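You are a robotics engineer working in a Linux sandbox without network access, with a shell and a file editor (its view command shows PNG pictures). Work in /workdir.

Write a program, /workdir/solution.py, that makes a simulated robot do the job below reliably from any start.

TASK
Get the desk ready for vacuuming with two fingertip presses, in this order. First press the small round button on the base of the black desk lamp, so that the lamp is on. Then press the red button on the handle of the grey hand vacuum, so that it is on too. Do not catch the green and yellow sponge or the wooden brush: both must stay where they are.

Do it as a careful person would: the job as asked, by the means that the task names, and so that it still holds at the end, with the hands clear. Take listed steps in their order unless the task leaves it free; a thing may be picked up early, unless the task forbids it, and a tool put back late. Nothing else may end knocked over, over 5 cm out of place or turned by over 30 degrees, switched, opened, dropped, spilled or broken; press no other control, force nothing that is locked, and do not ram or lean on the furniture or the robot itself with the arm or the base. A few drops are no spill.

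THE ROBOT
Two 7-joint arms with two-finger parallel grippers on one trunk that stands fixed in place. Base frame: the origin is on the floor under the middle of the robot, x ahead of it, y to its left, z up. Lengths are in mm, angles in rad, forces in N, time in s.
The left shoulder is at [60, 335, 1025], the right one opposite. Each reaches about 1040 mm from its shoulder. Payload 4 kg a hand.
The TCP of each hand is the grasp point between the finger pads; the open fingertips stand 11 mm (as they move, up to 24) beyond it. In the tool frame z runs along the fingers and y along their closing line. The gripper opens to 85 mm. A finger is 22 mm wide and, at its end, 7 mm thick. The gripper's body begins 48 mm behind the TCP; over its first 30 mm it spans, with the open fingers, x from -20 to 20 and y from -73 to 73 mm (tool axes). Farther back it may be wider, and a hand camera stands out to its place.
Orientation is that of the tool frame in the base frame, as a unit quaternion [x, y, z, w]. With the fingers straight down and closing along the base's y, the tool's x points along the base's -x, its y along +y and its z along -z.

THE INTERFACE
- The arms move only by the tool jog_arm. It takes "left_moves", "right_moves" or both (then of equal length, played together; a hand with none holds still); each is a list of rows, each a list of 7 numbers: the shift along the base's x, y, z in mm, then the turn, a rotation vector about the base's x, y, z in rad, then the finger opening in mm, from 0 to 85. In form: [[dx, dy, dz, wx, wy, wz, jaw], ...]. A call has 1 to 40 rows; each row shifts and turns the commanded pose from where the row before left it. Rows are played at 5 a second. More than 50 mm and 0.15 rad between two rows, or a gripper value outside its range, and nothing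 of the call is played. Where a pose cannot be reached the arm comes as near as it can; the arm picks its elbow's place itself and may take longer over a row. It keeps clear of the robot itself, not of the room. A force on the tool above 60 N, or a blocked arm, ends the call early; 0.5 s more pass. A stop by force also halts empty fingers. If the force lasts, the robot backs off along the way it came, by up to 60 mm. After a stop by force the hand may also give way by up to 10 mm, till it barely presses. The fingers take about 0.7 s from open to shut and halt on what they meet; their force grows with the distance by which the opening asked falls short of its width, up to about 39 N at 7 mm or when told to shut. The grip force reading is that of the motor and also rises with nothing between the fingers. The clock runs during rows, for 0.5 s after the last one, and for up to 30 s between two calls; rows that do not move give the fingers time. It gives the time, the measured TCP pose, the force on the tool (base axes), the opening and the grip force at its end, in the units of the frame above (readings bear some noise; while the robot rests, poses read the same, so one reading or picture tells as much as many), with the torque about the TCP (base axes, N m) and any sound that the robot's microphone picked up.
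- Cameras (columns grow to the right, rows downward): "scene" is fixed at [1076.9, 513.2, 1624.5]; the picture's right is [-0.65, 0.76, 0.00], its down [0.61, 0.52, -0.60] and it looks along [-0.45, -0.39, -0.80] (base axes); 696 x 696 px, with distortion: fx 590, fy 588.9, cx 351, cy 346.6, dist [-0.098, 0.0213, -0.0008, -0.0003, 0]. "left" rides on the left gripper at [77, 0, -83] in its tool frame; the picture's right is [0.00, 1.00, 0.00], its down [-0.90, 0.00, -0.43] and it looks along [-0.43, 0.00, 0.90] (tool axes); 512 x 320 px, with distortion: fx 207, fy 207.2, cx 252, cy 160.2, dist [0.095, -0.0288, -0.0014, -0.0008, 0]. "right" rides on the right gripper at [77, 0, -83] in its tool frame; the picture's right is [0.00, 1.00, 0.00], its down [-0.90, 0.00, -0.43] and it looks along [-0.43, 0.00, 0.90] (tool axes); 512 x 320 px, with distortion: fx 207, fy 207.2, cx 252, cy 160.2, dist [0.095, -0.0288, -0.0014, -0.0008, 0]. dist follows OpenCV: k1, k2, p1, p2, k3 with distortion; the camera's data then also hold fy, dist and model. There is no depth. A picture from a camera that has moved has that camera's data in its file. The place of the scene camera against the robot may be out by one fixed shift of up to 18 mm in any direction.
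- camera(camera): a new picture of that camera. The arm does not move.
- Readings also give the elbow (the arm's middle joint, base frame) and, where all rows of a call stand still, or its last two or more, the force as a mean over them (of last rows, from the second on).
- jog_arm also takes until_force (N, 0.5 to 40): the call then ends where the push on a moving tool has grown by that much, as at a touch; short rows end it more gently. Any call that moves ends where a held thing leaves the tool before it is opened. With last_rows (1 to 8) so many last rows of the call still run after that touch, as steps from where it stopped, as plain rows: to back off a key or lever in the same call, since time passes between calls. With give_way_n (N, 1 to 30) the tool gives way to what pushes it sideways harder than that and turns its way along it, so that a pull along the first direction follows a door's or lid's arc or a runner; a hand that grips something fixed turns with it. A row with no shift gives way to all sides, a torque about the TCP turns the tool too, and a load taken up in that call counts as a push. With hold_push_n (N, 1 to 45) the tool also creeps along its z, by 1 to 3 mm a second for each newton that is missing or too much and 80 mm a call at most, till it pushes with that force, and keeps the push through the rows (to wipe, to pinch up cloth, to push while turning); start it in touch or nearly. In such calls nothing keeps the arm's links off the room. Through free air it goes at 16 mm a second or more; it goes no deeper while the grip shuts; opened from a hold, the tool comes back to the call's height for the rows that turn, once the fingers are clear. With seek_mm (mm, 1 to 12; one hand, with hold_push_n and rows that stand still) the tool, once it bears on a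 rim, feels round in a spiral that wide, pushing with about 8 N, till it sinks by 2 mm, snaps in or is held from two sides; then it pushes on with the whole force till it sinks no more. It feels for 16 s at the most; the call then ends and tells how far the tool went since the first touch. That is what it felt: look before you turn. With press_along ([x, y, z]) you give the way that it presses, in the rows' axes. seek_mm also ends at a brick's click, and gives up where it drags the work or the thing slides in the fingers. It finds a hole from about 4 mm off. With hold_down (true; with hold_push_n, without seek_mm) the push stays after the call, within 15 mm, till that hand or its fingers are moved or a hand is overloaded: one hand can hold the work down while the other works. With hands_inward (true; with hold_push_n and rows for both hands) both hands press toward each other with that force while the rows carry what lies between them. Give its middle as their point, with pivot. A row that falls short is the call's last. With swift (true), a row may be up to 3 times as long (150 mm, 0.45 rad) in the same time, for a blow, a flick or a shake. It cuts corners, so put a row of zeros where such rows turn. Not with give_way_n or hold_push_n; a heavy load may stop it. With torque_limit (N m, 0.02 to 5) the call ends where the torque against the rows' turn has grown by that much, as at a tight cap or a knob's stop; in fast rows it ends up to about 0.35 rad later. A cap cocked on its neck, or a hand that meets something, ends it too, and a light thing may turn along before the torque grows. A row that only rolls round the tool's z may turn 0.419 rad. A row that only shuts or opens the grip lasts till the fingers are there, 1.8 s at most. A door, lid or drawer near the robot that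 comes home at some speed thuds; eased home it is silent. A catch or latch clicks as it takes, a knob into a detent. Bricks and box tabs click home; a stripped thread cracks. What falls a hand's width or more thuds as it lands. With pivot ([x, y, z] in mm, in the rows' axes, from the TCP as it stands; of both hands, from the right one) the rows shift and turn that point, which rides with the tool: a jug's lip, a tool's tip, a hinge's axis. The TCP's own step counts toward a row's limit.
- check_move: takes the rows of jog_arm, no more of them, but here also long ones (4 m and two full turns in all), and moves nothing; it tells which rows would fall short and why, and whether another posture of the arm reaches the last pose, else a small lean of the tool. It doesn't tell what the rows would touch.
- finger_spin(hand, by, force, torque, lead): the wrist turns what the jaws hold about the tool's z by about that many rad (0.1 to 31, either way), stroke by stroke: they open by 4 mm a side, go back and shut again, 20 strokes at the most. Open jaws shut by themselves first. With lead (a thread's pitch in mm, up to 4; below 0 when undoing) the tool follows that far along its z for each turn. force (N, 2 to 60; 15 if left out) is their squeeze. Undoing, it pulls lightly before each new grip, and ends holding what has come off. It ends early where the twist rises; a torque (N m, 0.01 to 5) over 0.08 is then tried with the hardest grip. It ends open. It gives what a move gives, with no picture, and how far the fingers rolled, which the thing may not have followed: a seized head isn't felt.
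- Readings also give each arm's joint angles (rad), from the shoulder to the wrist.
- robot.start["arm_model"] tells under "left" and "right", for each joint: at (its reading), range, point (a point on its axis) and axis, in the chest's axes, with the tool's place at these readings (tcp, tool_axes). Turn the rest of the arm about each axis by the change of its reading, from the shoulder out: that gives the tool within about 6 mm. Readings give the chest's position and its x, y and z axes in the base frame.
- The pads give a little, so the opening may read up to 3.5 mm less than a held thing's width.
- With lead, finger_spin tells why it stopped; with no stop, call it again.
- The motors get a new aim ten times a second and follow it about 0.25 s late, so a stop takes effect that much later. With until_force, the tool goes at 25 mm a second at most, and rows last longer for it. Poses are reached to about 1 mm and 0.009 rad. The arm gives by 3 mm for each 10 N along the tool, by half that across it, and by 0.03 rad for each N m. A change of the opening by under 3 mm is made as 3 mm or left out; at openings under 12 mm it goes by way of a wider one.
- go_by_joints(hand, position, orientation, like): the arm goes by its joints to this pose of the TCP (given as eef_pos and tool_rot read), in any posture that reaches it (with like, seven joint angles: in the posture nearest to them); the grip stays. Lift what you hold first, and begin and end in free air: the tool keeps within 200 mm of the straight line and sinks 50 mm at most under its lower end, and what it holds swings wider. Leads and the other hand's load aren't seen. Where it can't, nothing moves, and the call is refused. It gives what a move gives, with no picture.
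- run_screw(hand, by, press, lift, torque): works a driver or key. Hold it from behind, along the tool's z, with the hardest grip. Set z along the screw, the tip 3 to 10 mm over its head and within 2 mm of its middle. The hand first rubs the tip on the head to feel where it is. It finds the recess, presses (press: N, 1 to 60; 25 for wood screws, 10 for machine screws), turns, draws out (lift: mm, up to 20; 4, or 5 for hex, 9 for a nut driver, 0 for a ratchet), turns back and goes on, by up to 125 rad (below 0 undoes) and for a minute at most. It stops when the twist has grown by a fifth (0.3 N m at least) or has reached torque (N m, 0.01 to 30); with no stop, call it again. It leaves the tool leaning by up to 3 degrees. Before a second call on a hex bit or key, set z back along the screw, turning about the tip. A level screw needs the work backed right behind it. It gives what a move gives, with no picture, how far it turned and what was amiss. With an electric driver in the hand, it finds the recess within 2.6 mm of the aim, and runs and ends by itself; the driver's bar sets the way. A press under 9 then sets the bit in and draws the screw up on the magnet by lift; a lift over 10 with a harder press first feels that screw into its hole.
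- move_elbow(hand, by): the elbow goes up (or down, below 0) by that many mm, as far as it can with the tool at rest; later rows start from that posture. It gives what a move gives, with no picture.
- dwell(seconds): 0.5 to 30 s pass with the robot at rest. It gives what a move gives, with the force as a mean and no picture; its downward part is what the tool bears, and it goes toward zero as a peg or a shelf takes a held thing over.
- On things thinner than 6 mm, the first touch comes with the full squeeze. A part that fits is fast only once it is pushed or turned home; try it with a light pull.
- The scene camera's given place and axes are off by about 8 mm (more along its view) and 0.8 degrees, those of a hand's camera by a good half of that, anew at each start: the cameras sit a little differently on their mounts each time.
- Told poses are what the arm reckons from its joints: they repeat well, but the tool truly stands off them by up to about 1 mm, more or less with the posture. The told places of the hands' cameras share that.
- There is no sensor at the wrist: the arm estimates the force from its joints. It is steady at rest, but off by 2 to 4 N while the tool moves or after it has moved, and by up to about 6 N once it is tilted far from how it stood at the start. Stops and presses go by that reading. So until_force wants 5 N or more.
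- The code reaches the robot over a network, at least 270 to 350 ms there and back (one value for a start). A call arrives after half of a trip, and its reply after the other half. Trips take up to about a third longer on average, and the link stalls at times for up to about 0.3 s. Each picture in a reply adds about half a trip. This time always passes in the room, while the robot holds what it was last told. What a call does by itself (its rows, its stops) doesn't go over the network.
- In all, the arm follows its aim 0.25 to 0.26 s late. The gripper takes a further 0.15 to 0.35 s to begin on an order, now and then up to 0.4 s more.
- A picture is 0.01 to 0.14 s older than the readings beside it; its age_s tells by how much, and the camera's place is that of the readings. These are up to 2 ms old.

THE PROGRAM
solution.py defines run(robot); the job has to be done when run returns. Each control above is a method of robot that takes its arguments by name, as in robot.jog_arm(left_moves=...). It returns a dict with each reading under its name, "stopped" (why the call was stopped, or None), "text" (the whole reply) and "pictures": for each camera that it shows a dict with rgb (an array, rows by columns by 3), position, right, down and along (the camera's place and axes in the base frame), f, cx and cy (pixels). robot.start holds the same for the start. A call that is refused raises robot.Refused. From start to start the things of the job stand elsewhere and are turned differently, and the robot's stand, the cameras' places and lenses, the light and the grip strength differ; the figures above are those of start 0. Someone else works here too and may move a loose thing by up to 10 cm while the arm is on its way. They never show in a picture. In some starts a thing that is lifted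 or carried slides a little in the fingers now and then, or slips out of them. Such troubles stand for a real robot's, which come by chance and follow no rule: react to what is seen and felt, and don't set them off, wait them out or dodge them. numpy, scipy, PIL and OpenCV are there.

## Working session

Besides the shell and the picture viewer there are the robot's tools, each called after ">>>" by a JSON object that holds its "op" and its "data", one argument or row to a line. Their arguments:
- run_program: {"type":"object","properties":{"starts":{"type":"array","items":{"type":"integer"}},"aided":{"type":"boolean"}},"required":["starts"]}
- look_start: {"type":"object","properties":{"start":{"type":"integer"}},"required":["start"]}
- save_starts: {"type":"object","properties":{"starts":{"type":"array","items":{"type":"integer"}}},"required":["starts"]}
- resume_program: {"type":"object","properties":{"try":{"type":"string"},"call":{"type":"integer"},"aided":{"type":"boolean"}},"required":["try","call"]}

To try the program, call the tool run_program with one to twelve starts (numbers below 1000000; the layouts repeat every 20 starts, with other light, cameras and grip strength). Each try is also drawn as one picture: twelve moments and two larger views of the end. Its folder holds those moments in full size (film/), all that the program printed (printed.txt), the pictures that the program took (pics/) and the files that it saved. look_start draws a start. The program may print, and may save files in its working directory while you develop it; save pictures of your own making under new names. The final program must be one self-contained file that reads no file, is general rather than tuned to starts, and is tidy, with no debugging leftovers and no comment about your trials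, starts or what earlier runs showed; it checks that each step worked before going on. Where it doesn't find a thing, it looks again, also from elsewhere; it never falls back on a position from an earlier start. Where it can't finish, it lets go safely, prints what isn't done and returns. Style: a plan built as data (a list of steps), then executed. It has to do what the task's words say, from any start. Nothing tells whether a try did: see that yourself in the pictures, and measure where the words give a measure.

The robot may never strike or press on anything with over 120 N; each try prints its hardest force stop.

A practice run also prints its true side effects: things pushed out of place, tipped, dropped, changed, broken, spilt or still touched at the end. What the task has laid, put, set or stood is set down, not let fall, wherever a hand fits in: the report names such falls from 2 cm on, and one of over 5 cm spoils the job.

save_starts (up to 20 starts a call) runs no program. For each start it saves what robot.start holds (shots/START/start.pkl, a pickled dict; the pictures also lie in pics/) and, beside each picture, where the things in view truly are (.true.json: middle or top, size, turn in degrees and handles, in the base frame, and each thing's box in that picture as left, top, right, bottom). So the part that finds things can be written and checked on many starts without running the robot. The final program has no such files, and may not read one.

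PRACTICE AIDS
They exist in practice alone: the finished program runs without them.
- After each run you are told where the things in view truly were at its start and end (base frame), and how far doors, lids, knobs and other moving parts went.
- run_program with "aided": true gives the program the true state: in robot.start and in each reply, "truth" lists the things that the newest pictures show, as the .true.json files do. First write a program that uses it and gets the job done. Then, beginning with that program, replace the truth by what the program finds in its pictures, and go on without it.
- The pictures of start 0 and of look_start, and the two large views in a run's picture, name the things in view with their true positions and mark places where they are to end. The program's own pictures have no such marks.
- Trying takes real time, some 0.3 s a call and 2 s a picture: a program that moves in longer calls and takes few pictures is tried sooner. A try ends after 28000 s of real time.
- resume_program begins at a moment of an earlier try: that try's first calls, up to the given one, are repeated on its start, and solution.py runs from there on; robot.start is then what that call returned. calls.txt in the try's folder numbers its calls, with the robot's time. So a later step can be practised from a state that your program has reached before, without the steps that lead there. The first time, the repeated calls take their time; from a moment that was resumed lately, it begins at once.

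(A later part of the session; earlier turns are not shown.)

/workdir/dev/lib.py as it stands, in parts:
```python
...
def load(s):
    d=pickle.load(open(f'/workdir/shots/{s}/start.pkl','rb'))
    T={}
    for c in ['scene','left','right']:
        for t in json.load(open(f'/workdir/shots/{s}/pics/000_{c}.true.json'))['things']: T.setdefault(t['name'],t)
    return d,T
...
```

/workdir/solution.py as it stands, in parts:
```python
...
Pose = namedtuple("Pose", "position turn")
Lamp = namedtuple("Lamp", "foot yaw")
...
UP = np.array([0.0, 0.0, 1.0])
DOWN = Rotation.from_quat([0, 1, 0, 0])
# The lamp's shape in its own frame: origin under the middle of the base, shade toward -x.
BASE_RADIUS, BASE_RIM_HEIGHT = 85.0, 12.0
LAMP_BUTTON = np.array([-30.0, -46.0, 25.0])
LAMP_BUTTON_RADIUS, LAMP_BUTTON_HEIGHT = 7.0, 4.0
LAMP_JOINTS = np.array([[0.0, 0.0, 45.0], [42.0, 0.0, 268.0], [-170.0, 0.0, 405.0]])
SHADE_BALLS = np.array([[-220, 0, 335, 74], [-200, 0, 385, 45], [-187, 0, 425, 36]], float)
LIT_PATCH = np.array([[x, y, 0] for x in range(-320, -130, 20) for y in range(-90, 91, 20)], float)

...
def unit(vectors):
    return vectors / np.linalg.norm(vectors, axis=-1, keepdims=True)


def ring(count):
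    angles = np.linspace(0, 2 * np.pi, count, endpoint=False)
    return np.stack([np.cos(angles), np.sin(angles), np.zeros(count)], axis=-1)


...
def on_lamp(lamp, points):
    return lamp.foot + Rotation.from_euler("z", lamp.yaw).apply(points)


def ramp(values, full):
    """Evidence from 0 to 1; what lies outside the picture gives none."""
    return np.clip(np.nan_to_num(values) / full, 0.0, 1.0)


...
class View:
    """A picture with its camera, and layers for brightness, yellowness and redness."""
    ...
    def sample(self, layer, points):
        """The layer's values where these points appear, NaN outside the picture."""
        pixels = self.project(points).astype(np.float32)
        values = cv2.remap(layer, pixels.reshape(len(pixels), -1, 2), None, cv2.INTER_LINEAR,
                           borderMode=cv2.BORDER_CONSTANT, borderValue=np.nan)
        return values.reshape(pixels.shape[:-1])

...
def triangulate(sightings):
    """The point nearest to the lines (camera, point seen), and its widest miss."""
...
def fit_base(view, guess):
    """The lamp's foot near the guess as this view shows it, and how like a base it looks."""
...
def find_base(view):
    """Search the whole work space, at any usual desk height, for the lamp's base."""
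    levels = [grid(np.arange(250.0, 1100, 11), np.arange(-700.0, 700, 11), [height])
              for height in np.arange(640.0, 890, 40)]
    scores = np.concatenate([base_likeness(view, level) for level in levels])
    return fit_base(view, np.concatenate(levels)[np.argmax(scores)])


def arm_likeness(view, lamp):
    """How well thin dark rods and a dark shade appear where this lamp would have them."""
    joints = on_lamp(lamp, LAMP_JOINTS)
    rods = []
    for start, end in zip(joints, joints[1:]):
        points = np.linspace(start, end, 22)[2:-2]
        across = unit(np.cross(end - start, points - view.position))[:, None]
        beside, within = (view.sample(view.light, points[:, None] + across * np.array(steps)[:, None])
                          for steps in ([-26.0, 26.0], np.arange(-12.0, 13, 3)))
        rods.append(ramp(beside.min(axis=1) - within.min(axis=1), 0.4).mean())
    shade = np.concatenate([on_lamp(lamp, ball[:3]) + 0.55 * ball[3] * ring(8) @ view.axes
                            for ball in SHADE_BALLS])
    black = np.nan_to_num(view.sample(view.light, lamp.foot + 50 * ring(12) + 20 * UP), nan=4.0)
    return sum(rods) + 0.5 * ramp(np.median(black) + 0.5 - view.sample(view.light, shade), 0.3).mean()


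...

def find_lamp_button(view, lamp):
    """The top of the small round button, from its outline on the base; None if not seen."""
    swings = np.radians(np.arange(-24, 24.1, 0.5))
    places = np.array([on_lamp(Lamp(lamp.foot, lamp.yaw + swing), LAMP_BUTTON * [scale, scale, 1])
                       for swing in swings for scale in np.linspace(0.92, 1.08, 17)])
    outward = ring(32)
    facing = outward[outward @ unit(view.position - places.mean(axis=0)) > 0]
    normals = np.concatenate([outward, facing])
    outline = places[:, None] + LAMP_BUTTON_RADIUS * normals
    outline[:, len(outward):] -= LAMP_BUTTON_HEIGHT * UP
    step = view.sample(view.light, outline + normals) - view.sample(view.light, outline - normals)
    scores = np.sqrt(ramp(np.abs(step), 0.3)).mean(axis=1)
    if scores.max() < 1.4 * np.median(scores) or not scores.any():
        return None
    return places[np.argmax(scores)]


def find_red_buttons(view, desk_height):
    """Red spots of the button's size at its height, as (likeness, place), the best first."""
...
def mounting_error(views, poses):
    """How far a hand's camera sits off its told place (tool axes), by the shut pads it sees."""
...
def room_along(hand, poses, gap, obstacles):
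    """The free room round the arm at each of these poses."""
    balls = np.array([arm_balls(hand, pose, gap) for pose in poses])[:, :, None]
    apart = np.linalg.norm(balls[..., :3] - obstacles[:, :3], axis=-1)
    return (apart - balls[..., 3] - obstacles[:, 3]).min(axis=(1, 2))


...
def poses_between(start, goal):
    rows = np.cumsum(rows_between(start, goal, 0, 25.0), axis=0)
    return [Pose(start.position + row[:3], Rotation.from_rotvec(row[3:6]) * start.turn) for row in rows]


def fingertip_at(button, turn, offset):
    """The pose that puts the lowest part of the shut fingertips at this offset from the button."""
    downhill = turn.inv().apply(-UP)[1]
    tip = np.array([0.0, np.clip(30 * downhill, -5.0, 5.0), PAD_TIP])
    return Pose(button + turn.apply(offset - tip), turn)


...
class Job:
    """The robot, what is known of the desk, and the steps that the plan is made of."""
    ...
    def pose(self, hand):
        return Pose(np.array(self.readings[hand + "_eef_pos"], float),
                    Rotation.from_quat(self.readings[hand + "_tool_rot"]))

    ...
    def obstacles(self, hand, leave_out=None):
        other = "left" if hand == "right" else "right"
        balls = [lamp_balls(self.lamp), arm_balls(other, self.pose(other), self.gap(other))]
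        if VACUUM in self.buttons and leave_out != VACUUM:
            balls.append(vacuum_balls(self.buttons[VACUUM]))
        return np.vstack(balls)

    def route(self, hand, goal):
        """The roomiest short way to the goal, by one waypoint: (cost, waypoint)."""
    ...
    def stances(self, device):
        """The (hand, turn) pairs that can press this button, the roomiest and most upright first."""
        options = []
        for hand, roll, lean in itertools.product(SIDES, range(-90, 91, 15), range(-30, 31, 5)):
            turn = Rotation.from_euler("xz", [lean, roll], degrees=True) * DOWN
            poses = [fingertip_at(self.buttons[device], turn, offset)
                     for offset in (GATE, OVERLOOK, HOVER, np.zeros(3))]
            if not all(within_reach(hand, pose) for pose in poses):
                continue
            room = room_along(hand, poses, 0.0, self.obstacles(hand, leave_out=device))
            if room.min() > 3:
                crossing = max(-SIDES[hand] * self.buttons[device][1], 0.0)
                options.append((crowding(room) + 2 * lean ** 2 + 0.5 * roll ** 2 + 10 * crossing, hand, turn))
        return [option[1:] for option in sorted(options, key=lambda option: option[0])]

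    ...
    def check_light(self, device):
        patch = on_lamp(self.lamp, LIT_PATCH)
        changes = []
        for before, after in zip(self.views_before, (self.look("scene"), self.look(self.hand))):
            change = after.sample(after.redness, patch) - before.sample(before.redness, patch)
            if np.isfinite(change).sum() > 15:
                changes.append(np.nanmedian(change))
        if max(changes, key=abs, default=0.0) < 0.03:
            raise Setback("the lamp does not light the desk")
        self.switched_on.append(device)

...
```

View /tmp/a.png

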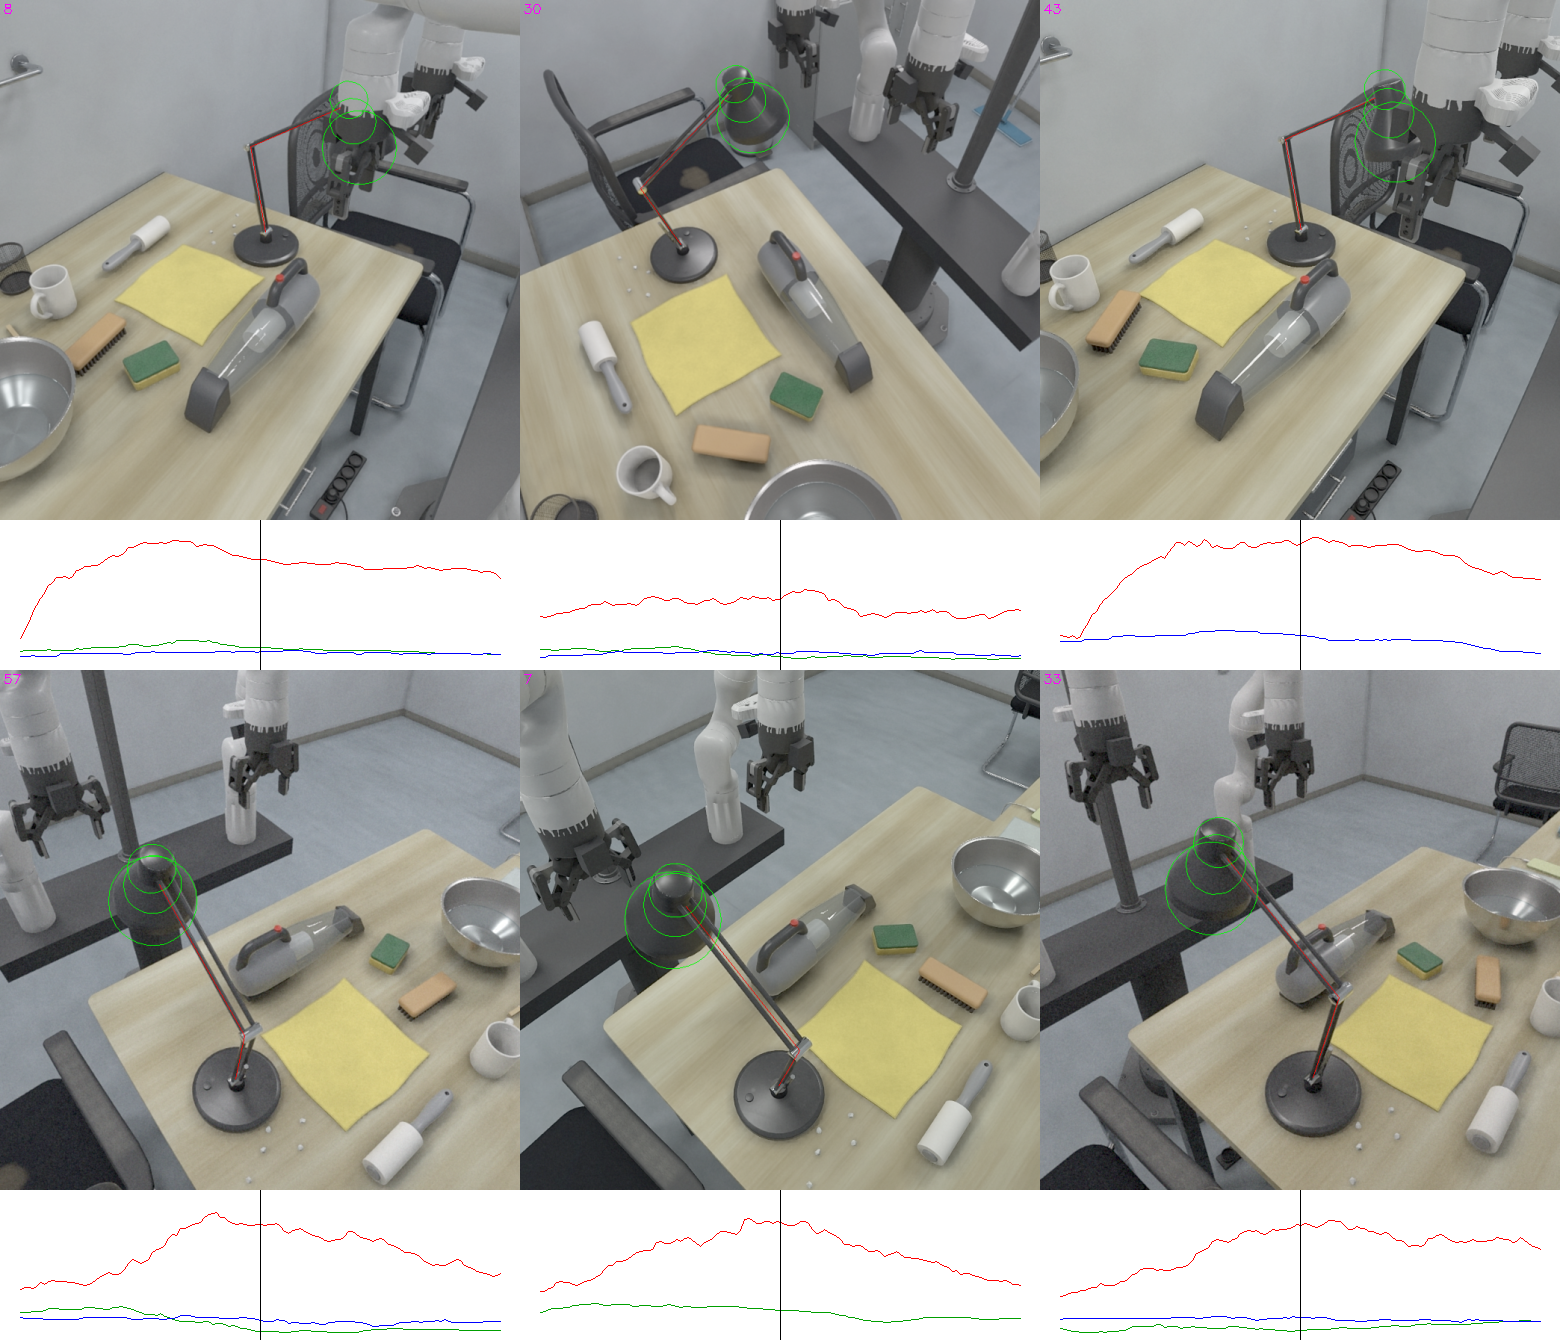

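```bash
cd /workdir/dev; cat > fitmodel.py <<'EOF'
import sys,time; sys.path.insert(0,'/workdir')
from lib import *
import solution as S
from scipy.optimize import minimize
from scipy.spatial.transform import Rotation
data=[]
for s in range(0,60):
    d,T=load(s); b=np.array(T['desk lamp switch']['centre'])+[30,46,0]; b[2]=750
    v=S.View(d['pictures']['scene']); f,sc=S.fit_base(v,b); f,sc=S.fit_base(v,f)
    line=S.unit(b-v.position)
    data.append([v,f,(f-b)@line])
print('depth err mean/sd',np.mean([x[2] for x in data]),np.std([x[2] for x in data]))
def parts(q):
    J=np.array([[0,0,q[0]],[q[1],0,q[2]],[q[3],0,q[4]]]); P=[];Tn=[]
    for a,b in zip(J,J[1:]):
        for y in(-q[5],q[5]):
            P.append(np.linspace(a,b,20)[2:-2]+[0,y,0]); Tn.append(np.tile(b-a,(16,1)))
    tilt=Rotation.from_euler('y',q[8]/100); r=tilt.apply(S.ring(32))
    return np.vstack(P),np.vstack(Tn),np.array([q[6],0,q[7]])+q[9]*r,np.cross(tilt.apply(S.UP),r)
def sc(v,f,M):
    P,Tn,R,Rt=M; P=P+f;R=R+f
    a=S.unit(np.cross(Tn,P-v.position)); L=lambda X:v.sample(v.light,X[None])[0]
    rod=S.ramp(np.minimum(L(P+7*a),L(P-7*a))-L(P),.8)
    a=S.unit(np.cross(Rt,R-v.position)); rim=S.ramp(abs(L(R+3*a)-L(R-3*a)),.8)
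    return rod.mean()*2+rim.mean()
q=np.array([45,42,268,-170,405,10,-225,322,32,70.])
for it in range(3):
    M=parts(q)
    for x in data:
        v,f,_=x; line=S.unit(f-v.position)
        x.append(None); x.pop()
    def tot(q):
        M=parts(q); return -np.mean([max(sc(v,f+k*S.unit(f-v.position),M) for k in(-8,0,8)) for v,f,_ in data])
    r=minimize(tot,q,method='Nelder-Mead',options=dict(initial_simplex=np.vstack([q,q+3*np.eye(10)]),maxfev=350)); q=r.x; print(q.round(1),r.fun,flush=True)
EOF
python3 fitmodel.py
```

```text
depth err mean/sd -9.843119114822791 15.244600080574424
[  50.1   43.1  270.2 -152.4  396.     8.8 -223.8  326.6   36.8   67.1] -1.3998273611068726
[  47.5   42.8  270.3 -147.2  392.2    9.1 -224.2  326.4   32.4   67.5] -1.4154983758926392
[  47.5   42.7  270.2 -146.5  391.9    9.  -224.1  326.6   32.8   67.6] -1.4163458347320557
```

```bash
cd /workdir; python3 - <<'EOF'
s=open('solution.py').read()
a=s.index('def arm_likeness'); b=s.index('def find_lamp_button')
s=s[:a]+'''def arm_likeness(view, foot, yaws):
    """For each yaw, how well the rods and the shade's rim appear where the lamp would have them."""
    turns = Rotation.from_euler("z", -yaws).as_matrix()

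    def profile(points, tangents, offsets):
        points, tangents = foot + points @ turns, tangents @ turns
        across = unit(np.cross(tangents, points - view.position))
        return [view.sample(view.light, points + offset * across) for offset in offsets]

    score = 0.0
    for (start, end), side in itertools.product(zip(LAMP_JOINTS, LAMP_JOINTS[1:]), (-1, 1)):
        rod = np.linspace(start, end, 24)[2:-3] + [0, side * ROD_OFFSET, 0]
        one, middle, other = profile(rod, (end - start)[None], (-7.0, 0.0, 7.0))
        score += 0.5 * ramp(np.minimum(one, other) - middle, 0.5).mean(axis=1)
    spokes = SHADE_TILT.apply(ring(40))
    one, other = profile(SHADE_MOUTH + SHADE_RADIUS * spokes, np.cross(SHADE_TILT.apply(UP), spokes), (-4.0, 4.0))
    return score + ramp(np.abs(one - other), 0.5).mean(axis=1)


def find_lamp(views):
    """The lamp's foot and yaw, or None."""
    fits = [(view, *find_base(view)) for view in views]
    _, best_foot, best_likeness = max(fits, key=lambda fit: fit[2])
    fits = [(view, foot) for view, foot, likeness in fits
            if likeness > max(0.6, best_likeness - 0.25) and np.linalg.norm(foot - best_foot) < 70]
    if not fits:
        return None
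    yaws = np.radians(np.arange(-180.0, 180.0))
    scores = sum(np.max([arm_likeness(view, foot + slide * unit(foot - view.position), yaws)
                         for slide in np.arange(-18.0, 19.0, 6.0)], axis=0) for view, foot in fits)
    scores = np.convolve(np.pad(scores, 2, mode="wrap"), np.ones(5) / 5, mode="valid")
    if scores.max() < 0.6:
        return None
    return Lamp(np.mean([foot for _, foot in fits], axis=0), yaws[np.argmax(scores)])


'''+s[b:]
s=s.replace('''LAMP_JOINTS = np.array([[0.0, 0.0, 45.0], [42.0, 0.0, 268.0], [-170.0, 0.0, 405.0]])
''','''LAMP_JOINTS, ROD_OFFSET = np.array([[0.0, 0.0, 47.0], [43.0, 0.0, 270.0], [-165.0, 0.0, 404.0]]), 9.0
SHADE_MOUTH, SHADE_RADIUS, SHADE_TILT = np.array([-224.0, 0.0, 326.0]), 68.0, Rotation.from_euler("y", 0.33)
''').replace('BASE_RADIUS, BASE_RIM_HEIGHT = 85.0, 12.0','BASE_RADIUS, BASE_RIM_HEIGHT = 85.0, 14.0')
open('solution.py','w').write(s)
EOF
cd dev; cat > t_yaw.py <<'EOF'
import sys,time,os; sys.path.insert(0,'/workdir')
from lib import *
import solution as S
fb=S.find_base
for s in range(int(sys.argv[1]),int(sys.argv[2])):
    d,T=load(s)
    b=np.array(T['desk lamp switch']['centre'])+[30,46,0]; b[2]=750
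    V=[S.View(d['pictures'][c]) for c in('scene','left','right')]
    fits={id(x):fb(x) for x in V}; S.find_base=lambda v:fits[id(v)]
    L=S.find_lamp(V); yaws=np.radians(np.arange(-180.,180))
    o=[]
    for v in V:
        foot=fits[id(v)][0]
        sc=np.max([S.arm_likeness(v, foot + k * S.unit(foot - v.position), yaws) for k in np.arange(-18,19,6)],axis=0)
        o.append(f'{sc.argmax()-180:4d}:{sc.max():.2f}/{sc[abs(yaws)>.35].max():.2f}')
    print(s,L and ((L.foot-b).round().tolist(),int(np.degrees(L.yaw).round())),*o)
EOF
(python3 t_yaw.py 0 30 > /tmp/o1 2>&1 & python3 t_yaw.py 30 60 > /tmp/o2 2>&1; wait); cat /tmp/o1 /tmp/o2
```

```text
0 ([4.0, -20.0, -4.0], -2)   -2:1.64/1.09  -41:0.09/0.09   -2:0.98/0.67
1 ([7.0, 0.0, -17.0], -2)   -2:1.82/0.99  -35:0.11/0.11    0:0.74/0.44
2 ([-1.0, 1.0, -8.0], -2)   -2:2.01/0.74  -48:0.30/0.30   39:0.49/0.49
3 ([9.0, 4.0, -18.0], -2)   -2:2.20/0.77 -132:0.09/0.09    3:0.85/0.60
4 ([2.0, -12.0, -17.0], 0)   -2:1.26/0.73  -96:0.21/0.21   -6:0.65/0.43
5 ([5.0, 12.0, -11.0], 2)    1:2.46/1.30  -32:0.18/0.18   57:0.22/0.22
6 ([6.0, -0.0, -14.0], 0)    0:2.10/1.01  104:0.16/0.16   -2:0.94/0.48
7 ([8.0, -2.0, -7.0], 0)   -1:1.96/0.72  -37:0.33/0.33    0:0.55/0.53
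8 ([12.0, -8.0, -14.0], 2)    3:1.88/1.37  -22:0.55/0.55    7:0.75/0.49
9 ([11.0, 13.0, 5.0], 0)    0:2.60/0.89   37:0.04/0.04    2:0.19/0.14
10 ([9.0, -2.0, 0.0], 0)    0:1.74/0.59 -142:0.08/0.08    0:0.62/0.49
11 ([2.0, -6.0, -20.0], 3)    2:1.57/0.96  -27:0.40/0.40   10:0.56/0.56
12 ([6.0, -5.0, -12.0], -2)   -1:1.86/0.87   -1:1.05/0.83   -2:0.93/0.77
13 ([2.0, -7.0, -7.0], -2)   -1:1.99/0.76  -27:0.46/0.46   -1:0.52/0.43
14 ([0.0, 1.0, -9.0], 2)    1:1.68/0.97 -131:0.02/0.02 -162:0.64/0.64
15 ([9.0, -8.0, -2.0], -1)    0:2.27/0.96  -16:0.49/0.38   -1:1.07/0.81
16 ([-4.0, -0.0, -8.0], 1)    0:1.90/1.03  -30:0.57/0.57    2:0.45/0.38
17 ([14.0, -7.0, -8.0], 0)   -1:2.53/1.06  -20:0.45/0.41    9:0.88/0.69
18 ([-19.0, -2.0, -22.0], -3)   -3:1.77/0.91  -14:0.54/0.38  -96:0.21/0.21
19 ([1.0, -2.0, -5.0], 0)    0:1.72/0.78  -41:0.57/0.57  -14:0.47/0.43
20 ([7.0, -2.0, -7.0], 1)    1:2.68/1.31  -30:0.39/0.39    2:1.02/0.63
21 ([-6.0, 4.0, -8.0], -1)   -1:2.17/0.99   12:0.92/0.76    1:0.94/0.75
22 ([6.0, 1.0, -6.0], -2)   -1:2.48/0.95  -40:0.55/0.55   35:0.54/0.54
23 ([-5.0, 4.0, -7.0], 0)   -1:2.36/1.09  -44:0.19/0.19  -12:0.53/0.45
24 ([28.0, 4.0, -12.0], 1)    1:1.98/0.80  -19:0.22/0.22 -108:0.27/0.27
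25 ([22.0, -3.0, -6.0], -4)   -4:2.22/0.92  -32:0.17/0.17  -86:0.14/0.14
26 ([11.0, -7.0, -9.0], 0)   -1:2.02/1.56    0:1.10/0.70    3:0.94/0.79
27 ([4.0, -5.0, -4.0], 1)    0:1.88/0.83  106:0.70/0.70    1:0.65/0.51
28 ([-2.0, 5.0, -8.0], 0)    1:1.93/0.93  -35:0.23/0.23    1:0.90/0.54
29 ([-2.0, 6.0, -8.0], -1)   -1:2.22/1.04  -30:0.32/0.32 -158:0.63/0.63
30 ([1.0, 1.0, -15.0], 2)    1:1.60/0.92  -18:0.53/0.45   -5:0.76/0.58
31 ([9.0, -3.0, -7.0], 0)    0:1.70/0.70  -26:0.53/0.53   -1:0.77/0.40
32 ([-13.0, -19.0, -12.0], -5)   -4:1.62/0.94  -27:0.38/0.38 -175:0.03/0.03
33 ([8.0, 4.0, -13.0], -1)    0:1.56/1.10  -36:0.40/0.40   -7:0.66/0.43
34 ([1.0, -5.0, -20.0], 5)    6:1.28/0.93  -11:0.29/0.24 -165:0.61/0.61
35 ([-7.0, -8.0, -8.0], -1)    0:2.47/0.96  -33:0.52/0.52   -6:0.64/0.47
36 ([10.0, -20.0, -9.0], -1)   -2:1.61/1.10  -31:0.48/0.48    0:0.60/0.50
37 ([4.0, 1.0, -12.0], 0)    0:1.93/0.75  -22:0.61/0.61    3:1.26/0.83
38 ([10.0, 12.0, 2.0], 2)    1:1.38/0.79  -26:0.48/0.48   -3:0.82/0.45
39 ([10.0, -4.0, 2.0], 4)    2:1.56/0.66    3:0.60/0.46  -13:0.47/0.45
40 ([-4.0, 3.0, -6.0], -1)   -1:2.36/0.90  -28:0.44/0.44    2:1.15/0.82
41 ([-2.0, 1.0, -4.0], 0)   -1:1.93/0.84  -27:0.32/0.32    5:1.05/0.84
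42 ([-3.0, 4.0, -14.0], 1)    1:2.02/0.88  -28:0.48/0.48   -5:0.66/0.48
43 ([26.0, 5.0, -3.0], -3)   -5:2.29/1.29  -27:0.41/0.41   -2:0.75/0.51
44 ([-18.0, 12.0, -22.0], 0)    0:1.89/0.76  -36:0.19/0.19    1:0.74/0.54
45 ([8.0, 9.0, -11.0], -1)   -1:2.53/1.22   98:0.07/0.07    8:0.81/0.50
46 ([3.0, 3.0, -19.0], -6)   -5:1.45/0.96  149:0.08/0.08    7:0.66/0.52
47 ([0.0, -15.0, -18.0], -1)   -2:1.69/0.85  -55:0.51/0.51  -29:0.54/0.54
48 ([10.0, -1.0, 1.0], 3)    2:1.89/0.98  -35:0.35/0.35   -1:0.59/0.44
49 ([5.0, -7.0, -12.0], -1)   -1:1.78/0.96  -93:0.24/0.24   -3:0.80/0.49
50 ([13.0, -13.0, -9.0], -3)   -1:2.25/1.52  -84:0.08/0.08   -1:0.74/0.46
51 ([11.0, 0.0, -6.0], 1)    1:2.21/0.61  -24:0.40/0.40    0:0.62/0.35
52 ([-4.0, -11.0, -5.0], -1)   -2:2.11/0.79   -2:1.02/0.79    5:0.82/0.62
53 ([-7.0, -1.0, -5.0], 1)    1:1.68/0.92   -1:0.69/0.53    0:0.62/0.37
54 ([9.0, 5.0, -19.0], 0)    0:1.99/0.79   -4:0.86/0.80    1:0.94/0.54
55 ([-2.0, -3.0, -5.0], -2)   -1:2.18/0.65  -33:0.37/0.37    1:0.79/0.50
56 ([6.0, 7.0, -6.0], 1)    3:1.47/0.92  100:0.90/0.90   -5:1.31/0.85
57 ([-4.0, -2.0, -18.0], 5)    8:0.96/0.64  -31:0.58/0.58   -1:0.72/0.49
58 ([1.0, -12.0, -9.0], -3)   -4:1.39/0.66  -34:0.53/0.53    0:0.86/0.44
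59 ([5.0, -0.0, -9.0], -1)   -2:2.18/0.81   -1:0.78/0.44   -2:1.30/0.82
```

```bash
cd /workdir/dev; cat > t_close.py <<'EOF'
import sys,time,os; sys.path.insert(0,'/workdir')
from lib import *
import solution as S
from scipy.spatial.transform import Rotation as Rot
log=pickle.load(open('/workdir/runs/003_start16/log.pkl','rb'))
D={};last=None
for tag,r in log:
    if 'left_eef_pos' in r: last=r
    for c,p in r.get('pictures',{}).items():
        if c!='scene': D[tag]=(S.View(p),S.Pose(np.array(last[c+'_eef_pos']),Rot.from_quat(last[c+'_tool_rot'])))
        else: D[tag]=(S.View(p),None)
b=np.array([672,-209,775.]); foot=b+[30,46,-25]; v=np.array([520,71,904.])
for h in (8.,11.,14.):
  S.BASE_RIM_HEIGHT=h; si=[]
  for t in['R_b','R_c0','R_c','R_d','R_d2']:
    V,P=D[t]; f,l=S.fit_base(V,foot+[10,-15,12]); pl=S.find_lamp_button(V,S.Lamp(f,.1)); e=S.mounting_error([V],[P])
    print(h,t,(f-foot+P.turn.apply(e)).round(1),round(l,2),None if pl is None else (pl-b+P.turn.apply(e)).round(1),e.round(1)); si.append((V.position,pl))
  p,m=S.triangulate([si[i] for i in(0,1,3)]); e=S.mounting_error(*zip(*[D[t] for t in['R_b','R_c0','R_d']])); print('raw',(p-b).round(1),m,'corr',(p-b+P.turn.apply(e)).round(1))
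si=[]
for t in['L_a','L_b0','L_b']:
    V,P=D[t]; r=S.find_red_buttons(V,750); print(t,[(round(float(k),2),(p-v).round(1)) for k,p in r],S.mounting_error([V],[P]).round(1)); si.append((V.position,r[0][1]))
p,m=S.triangulate(si); e=S.mounting_error(*zip(*[D[t] for t in['L_a','L_b0','L_b']])); print('raw',(p-v).round(1),m,'corr',(p-v+P.turn.apply(e)).round(1))
patch=S.on_lamp(S.Lamp(foot,0),S.LIT_PATCH)
for a,c in(('R_d','R_g'),('S_0','S_1'),('R_c','R_d'),('S_1','S_2')):
    for lay in('redness','warmth','light'):
        ch=D[c][0].sample(getattr(D[c][0],lay),patch)-D[a][0].sample(getattr(D[a][0],lay),patch); print(a,c,lay,np.isfinite(ch).sum(),np.nanpercentile(ch,[10,50,90]).round(3))
EOF
python3 t_close.py; cat > t_plan.py <<'EOF'
import sys,time,os; sys.path.insert(0,'/workdir')
from lib import *
import solution as S
class R: pass
for s in range(0,20):
    d,T=load(s); r=R(); r.start=d; j=S.Job(r); t=time.time()
    b=np.array(T['desk lamp switch']['handles'][0]); j.lamp=S.Lamp(b+[30,46,-25],0.); j.buttons={'lamp':b,'vacuum':np.array(T['hand vacuum power button']['handles'][0])}
    out=[]
    for dev in('lamp','vacuum'):
        h,turn=j.stances(dev)[0]; g=S.fingertip_at(j.buttons[dev],turn,S.GATE)
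        room=S.room_along(h,[S.fingertip_at(j.buttons[dev],turn,o) for o in(S.GATE,S.OVERLOOK,S.HOVER,np.zeros(3))],0,j.obstacles(h,dev))
        c,w=j.route(h,g); st=j.pose(h)
        rr=[S.room_along(h,S.poses_between(a,c),85,j.obstacles(h)).min().round() for a,c in((st,w),(w,g))]
        out.append(f"{h} {(turn*S.DOWN.inv()).as_euler('xyz',degrees=True).round()[[0,2]]} {room.round()} via {w.position} {S.room_along(h,[st],85,j.obstacles(h)).round()} {rr[0]} {rr[1]}")
    print(s,*out,f'{time.time()-t:.1f}',sep=' | ')
EOF
python3 t_plan.py
```

```text
8.0 R_b [-6.2 -2.7  7.5] 0.77 [-7.  -5.4  7.5] [ 2.8 -3.3 -1.5]
8.0 R_c0 [-4.5 -1.4  6.6] 0.67 [-4.3 -4.2  6.6] [ 2.4 -3.   0.4]
8.0 R_c [-4.5 -1.3  6.7] 0.63 [-5.4 -4.   6.7] [ 2.  -2.6  0.6]
8.0 R_d [-4.6 -2.5  8. ] 0.65 [-6.3 -4.6  8. ] [ 2.2 -2.7 -0.1]
8.0 R_d2 [-6.6 -2.5  8.9] 0.73 [-7.1 -5.5  8.9] [ 4.3 -3.  -1.5]
raw [-1.8  0.3  4.1] 0.8879116880500725 corr [-4.8 -2.9  3.6]
11.0 R_b [-5.1 -0.9  3.3] 0.79 [-4.7 -2.4  3.3] [ 2.8 -3.3 -1.5]
11.0 R_c0 [-4.3 -1.1  3.3] 0.68 [-4.2 -3.1  3.3] [ 2.4 -3.   0.4]
11.0 R_c [-3.7 -0.4  3. ] 0.63 [-4.  -2.2  3. ] [ 2.  -2.6  0.6]
11.0 R_d [-3.8 -1.5  4.3] 0.63 [-4.5 -3.   4.3] [ 2.2 -2.7 -0.1]
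11.0 R_d2 [-6.5 -1.8  5.5] 0.73 [-6.  -4.   5.5] [ 4.3 -3.  -1.5]
raw [-2.   0.   4.4] 0.6266453580670824 corr [-5.  -3.1  4. ]
14.0 R_b [-3.7  1.2 -1.2] 0.82 [-3.   0.1 -1.2] [ 2.8 -3.3 -1.5]
14.0 R_c0 [-4.2 -0.3 -0.4] 0.67 [-3.5 -1.4 -0.4] [ 2.4 -3.   0.4]
14.0 R_c [-3.   0.4 -0.7] 0.64 [-2.3 -0.7 -0.7] [ 2.  -2.6  0.6]
14.0 R_d [-3.  -0.9  1. ] 0.63 [-2.7 -1.8  1. ] [ 2.2 -2.7 -0.1]
14.0 R_d2 [-5.9 -0.7  1.9] 0.73 [-4.8 -2.1  1.9] [ 4.3 -3.  -1.5]
raw [-1.6  0.5  3.2] 0.7973546072841878 corr [-4.7 -2.7  2.8]
L_a [(0.51, array([-3.7,  3.3,  0. ]))] [ 3.  -3.2 -3.6]
L_b0 [(0.48, array([-2.1,  2.3,  0. ]))] [ 3.9 -3.2 -4.4]
L_b [(0.54, array([-4.1,  2.9,  0. ]))] [ 4.2 -3.4 -4.9]
raw [-1.7  2.8 -4.2] 0.3388611691190227 corr [-5.4 -0.5  0.2]
R_d R_g redness 8 [0.087 0.098 0.102]
R_d R_g warmth 8 [0.274 0.319 0.342]
R_d R_g light 8 [0.512 0.544 0.561]
S_0 S_1 redness 100 [0.079 0.096 0.135]
S_0 S_1 warmth 100 [0.247 0.314 0.511]
S_0 S_1 light 100 [0.144 0.376 0.601]
R_c R_d redness 8 [-0.     0.001  0.004]
R_c R_d warmth 8 [-0.     0.002  0.007]
R_c R_d light 8 [-0.07  -0.063 -0.059]
S_1 S_2 redness 100 [-0.002 -0.     0.003]
S_1 S_2 warmth 100 [-0.011  0.001  0.009]
S_1 S_2 light 100 [-0.009 -0.001  0.009]
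0 | right [ 30. -15.] [82. 53. 41. 17.] via [ 290. -350. 1050.] [21.] 41.0 71.0 | left [0. 0.] [108. 105.  97. 106.] via [ 393.8  237.2 1134.8] [204.] 204.0 101.0 | 0.5
1 | right [ 30. -15.] [82. 53. 41. 17.] via [ 290. -350. 1050.] [7.] 24.0 71.0 | left [0. 0.] [108. 105.  97. 106.] via [ 407.2  214.3 1095.7] [172.] 172.0 101.0 | 0.6
2 | right [ 30. -15.] [82. 53. 41. 17.] via [ 380. -450. 1170.] [69.] 66.0 82.0 | left [0. 0.] [108. 105.  97. 106.] via [ 434.2  150.8 1094.3] [132.] 132.0 101.0 | 0.7
3 | right [ 30. -15.] [82. 53. 41. 17.] via [ 290. -450. 1170.] [33.] 45.0 64.0 | left [0. 0.] [108. 105.  97. 106.] via [ 433.   153.6 1097.4] [181.] 181.0 101.0 | 0.7
4 | right [ 30. -15.] [82. 53. 41. 17.] via [ 480. -350. 1050.] [167.] 100.0 64.0 | left [0. 0.] [108. 105.  97. 106.] via [ 336.7  167.7 1171.2] [167.] 167.0 101.0 | 0.6
5 | right [ 30. -15.] [82. 53. 41. 17.] via [ 307.6 -576.8 1184.3] [421.] 421.0 82.0 | left [0. 0.] [108. 105.  97. 106.] via [ 420.9  184.9 1128.8] [213.] 213.0 101.0 | 0.6
6 | right [ 30. -15.] [82. 53. 41. 17.] via [ 480. -350. 1050.] [176.] 138.0 81.0 | left [0. 0.] [108. 105.  97. 106.] via [ 428.2  167.1 1137. ] [157.] 157.0 98.0 | 0.6
7 | right [ 30. -15.] [82. 53. 41. 17.] via [ 290. -450. 1290.] [-6.] 14.0 79.0 | left [0. 0.] [108. 105.  97. 106.] via [ 417.3  193.5 1117.2] [180.] 180.0 101.0 | 0.7
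8 | right [ 30. -15.] [82. 53. 41. 17.] via [ 290. -450. 1290.] [16.] 30.0 75.0 | left [0. 0.] [108. 105.  97. 106.] via [ 442.2  125.9 1126.7] [128.] 128.0 100.0 | 0.6
9 | right [ 30. -15.] [82. 53. 41. 17.] via [ 308.5 -576.7 1191.3] [422.] 422.0 82.0 | left [0. 0.] [108. 105.  97. 106.] via [ 425.   174.4 1089.8] [193.] 193.0 101.0 | 0.6
10 | right [ 30. -15.] [82. 53. 41. 17.] via [ 290. -450. 1050.] [44.] 57.0 71.0 | left [0. 0.] [108. 105.  97. 106.] via [ 425.7  173.4 1110.2] [199.] 199.0 101.0 | 0.7
11 | right [ 30. -15.] [82. 53. 41. 17.] via [ 380. -450. 1050.] [63.] 66.0 79.0 | left [0. 0.] [108. 105.  97. 106.] via [ 358.1  115.4 1168.7] [210.] 210.0 101.0 | 0.7
12 | right [ 30. -15.] [82. 53. 41. 17.] via [ 480. -350. 1050.] [113.] 102.0 63.0 | left [0. 0.] [108. 105.  97. 106.] via [ 361.2  102.8 1160.4] [191.] 191.0 97.0 | 0.7
13 | right [ 30. -15.] [82. 53. 41. 17.] via [ 290. -450. 1290.] [27.] 44.0 75.0 | left [0. 0.] [108. 105.  97. 106.] via [ 351.5  133.9 1162.4] [173.] 173.0 101.0 | 0.7
14 | right [ 30. -15.] [82. 53. 41. 17.] via [ 480. -350. 1050.] [106.] 99.0 64.0 | left [0. 0.] [108. 105.  97. 106.] via [ 410.3  207.4 1127.4] [235.] 235.0 101.0 | 0.7
15 | right [ 30. -15.] [82. 53. 41. 17.] via [ 480. -450. 1050.] [62.] 65.0 82.0 | left [0. 0.] [108. 105.  97. 106.] via [ 349.   141.3 1175.5] [203.] 203.0 101.0 | 0.7
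16 | right [ 30. -15.] [82. 53. 41. 17.] via [ 290. -450. 1290.] [27.] 47.0 66.0 | left [0. 0.] [108. 105.  97. 106.] via [ 360.1  106.6 1158.5] [177.] 177.0 101.0 | 0.6
17 | right [ 30. -15.] [82. 53. 41. 17.] via [ 290. -450. 1050.] [43.] 55.0 71.0 | left [0. 0.] [108. 105.  97. 106.] via [ 360.5  108.  1169.4] [198.] 198.0 101.0 | 0.5
18 | right [ 30. -15.] [82. 53. 41. 17.] via [ 325.8 -557.9 1182. ] [414.] 414.0 82.0 | left [0. 0.] [108. 105.  97. 106.] via [ 333.7  173.2 1179.4] [201.] 201.0 100.0 | 0.5
19 | right [ 30. -15.] [82. 53. 41. 17.] via [ 290. -450. 1170.] [64.] 67.0 80.0 | left [0. 0.] [108. 105.  97. 106.] via [ 418.4  189.9 1152.9] [185.] 185.0 101.0 | 0.6
```

```bash
cd /workdir; python3 - <<'EOF'
s=open('solution.py').read()
s=s.replace("for x in range(-320, -130, 20)","for x in range(-300, -99, 20)")
s=s.replace("""            change = after.sample(after.redness, patch) - before.sample(before.redness, patch)
            if np.isfinite(change).sum() > 15:
                changes.append(np.nanmedian(change))
        if max(changes, key=abs, default=0.0) < 0.03:""","""            change = after.sample(after.warmth, patch) - before.sample(before.warmth, patch)
            if np.isfinite(change).sum() > 10:
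                changes.append(np.nanmean(change))
        if max(changes, key=abs, default=0.0) < 0.05:""")
s=s.replace("2 * lean ** 2 + 0.5 * roll ** 2","4 * lean ** 2 + 0.5 * roll ** 2")
open('dev/src.py','w').write(s)
EOF
cat > dev/tail.py <<'EOF'


import pickle as _pk
_run = run
class _Log:
    def __init__(s, robot):
        s.r = robot; s.start = robot.start; s.Refused = robot.Refused; s.log = [('start', 'start', {}, robot.start)]; s.step = ''
    def __getattr__(s, name):
        def call(**kw):
            r = getattr(s.r, name)(**kw); s.log.append((s.step, name, kw, r))
            if r.get('heard') or r.get('stopped'): print('  ', s.step, 'heard', r.get('heard'), (r.get('stopped') or '')[:32])
            return r
        return call
def run(robot):
    L = _Log(robot)
    for n in ('survey', 'approach', 'aim', 'press', 'check_light', 'withdraw'):
        def wrap(f, n=n):
            def g(job, dev):
                L.step = n + ':' + dev
                f(job, dev)
                if n in ('survey', 'aim'): print('  ', L.step, job.buttons[dev].round(1), 'yaw', round(float(np.degrees(job.lamp.yaw)), 1))
                if n == 'approach': print('  ', L.step, job.hand, (job.turn * DOWN.inv()).as_euler('xyz', degrees=True).round())
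            return g
        setattr(Job, n, wrap(getattr(Job, n)))
    try: _run(L)
    finally: _pk.dump(L.log, open('log.pkl', 'wb'))
EOF
cat dev/src.py dev/tail.py > solution.py
```

```text
(no output)
```

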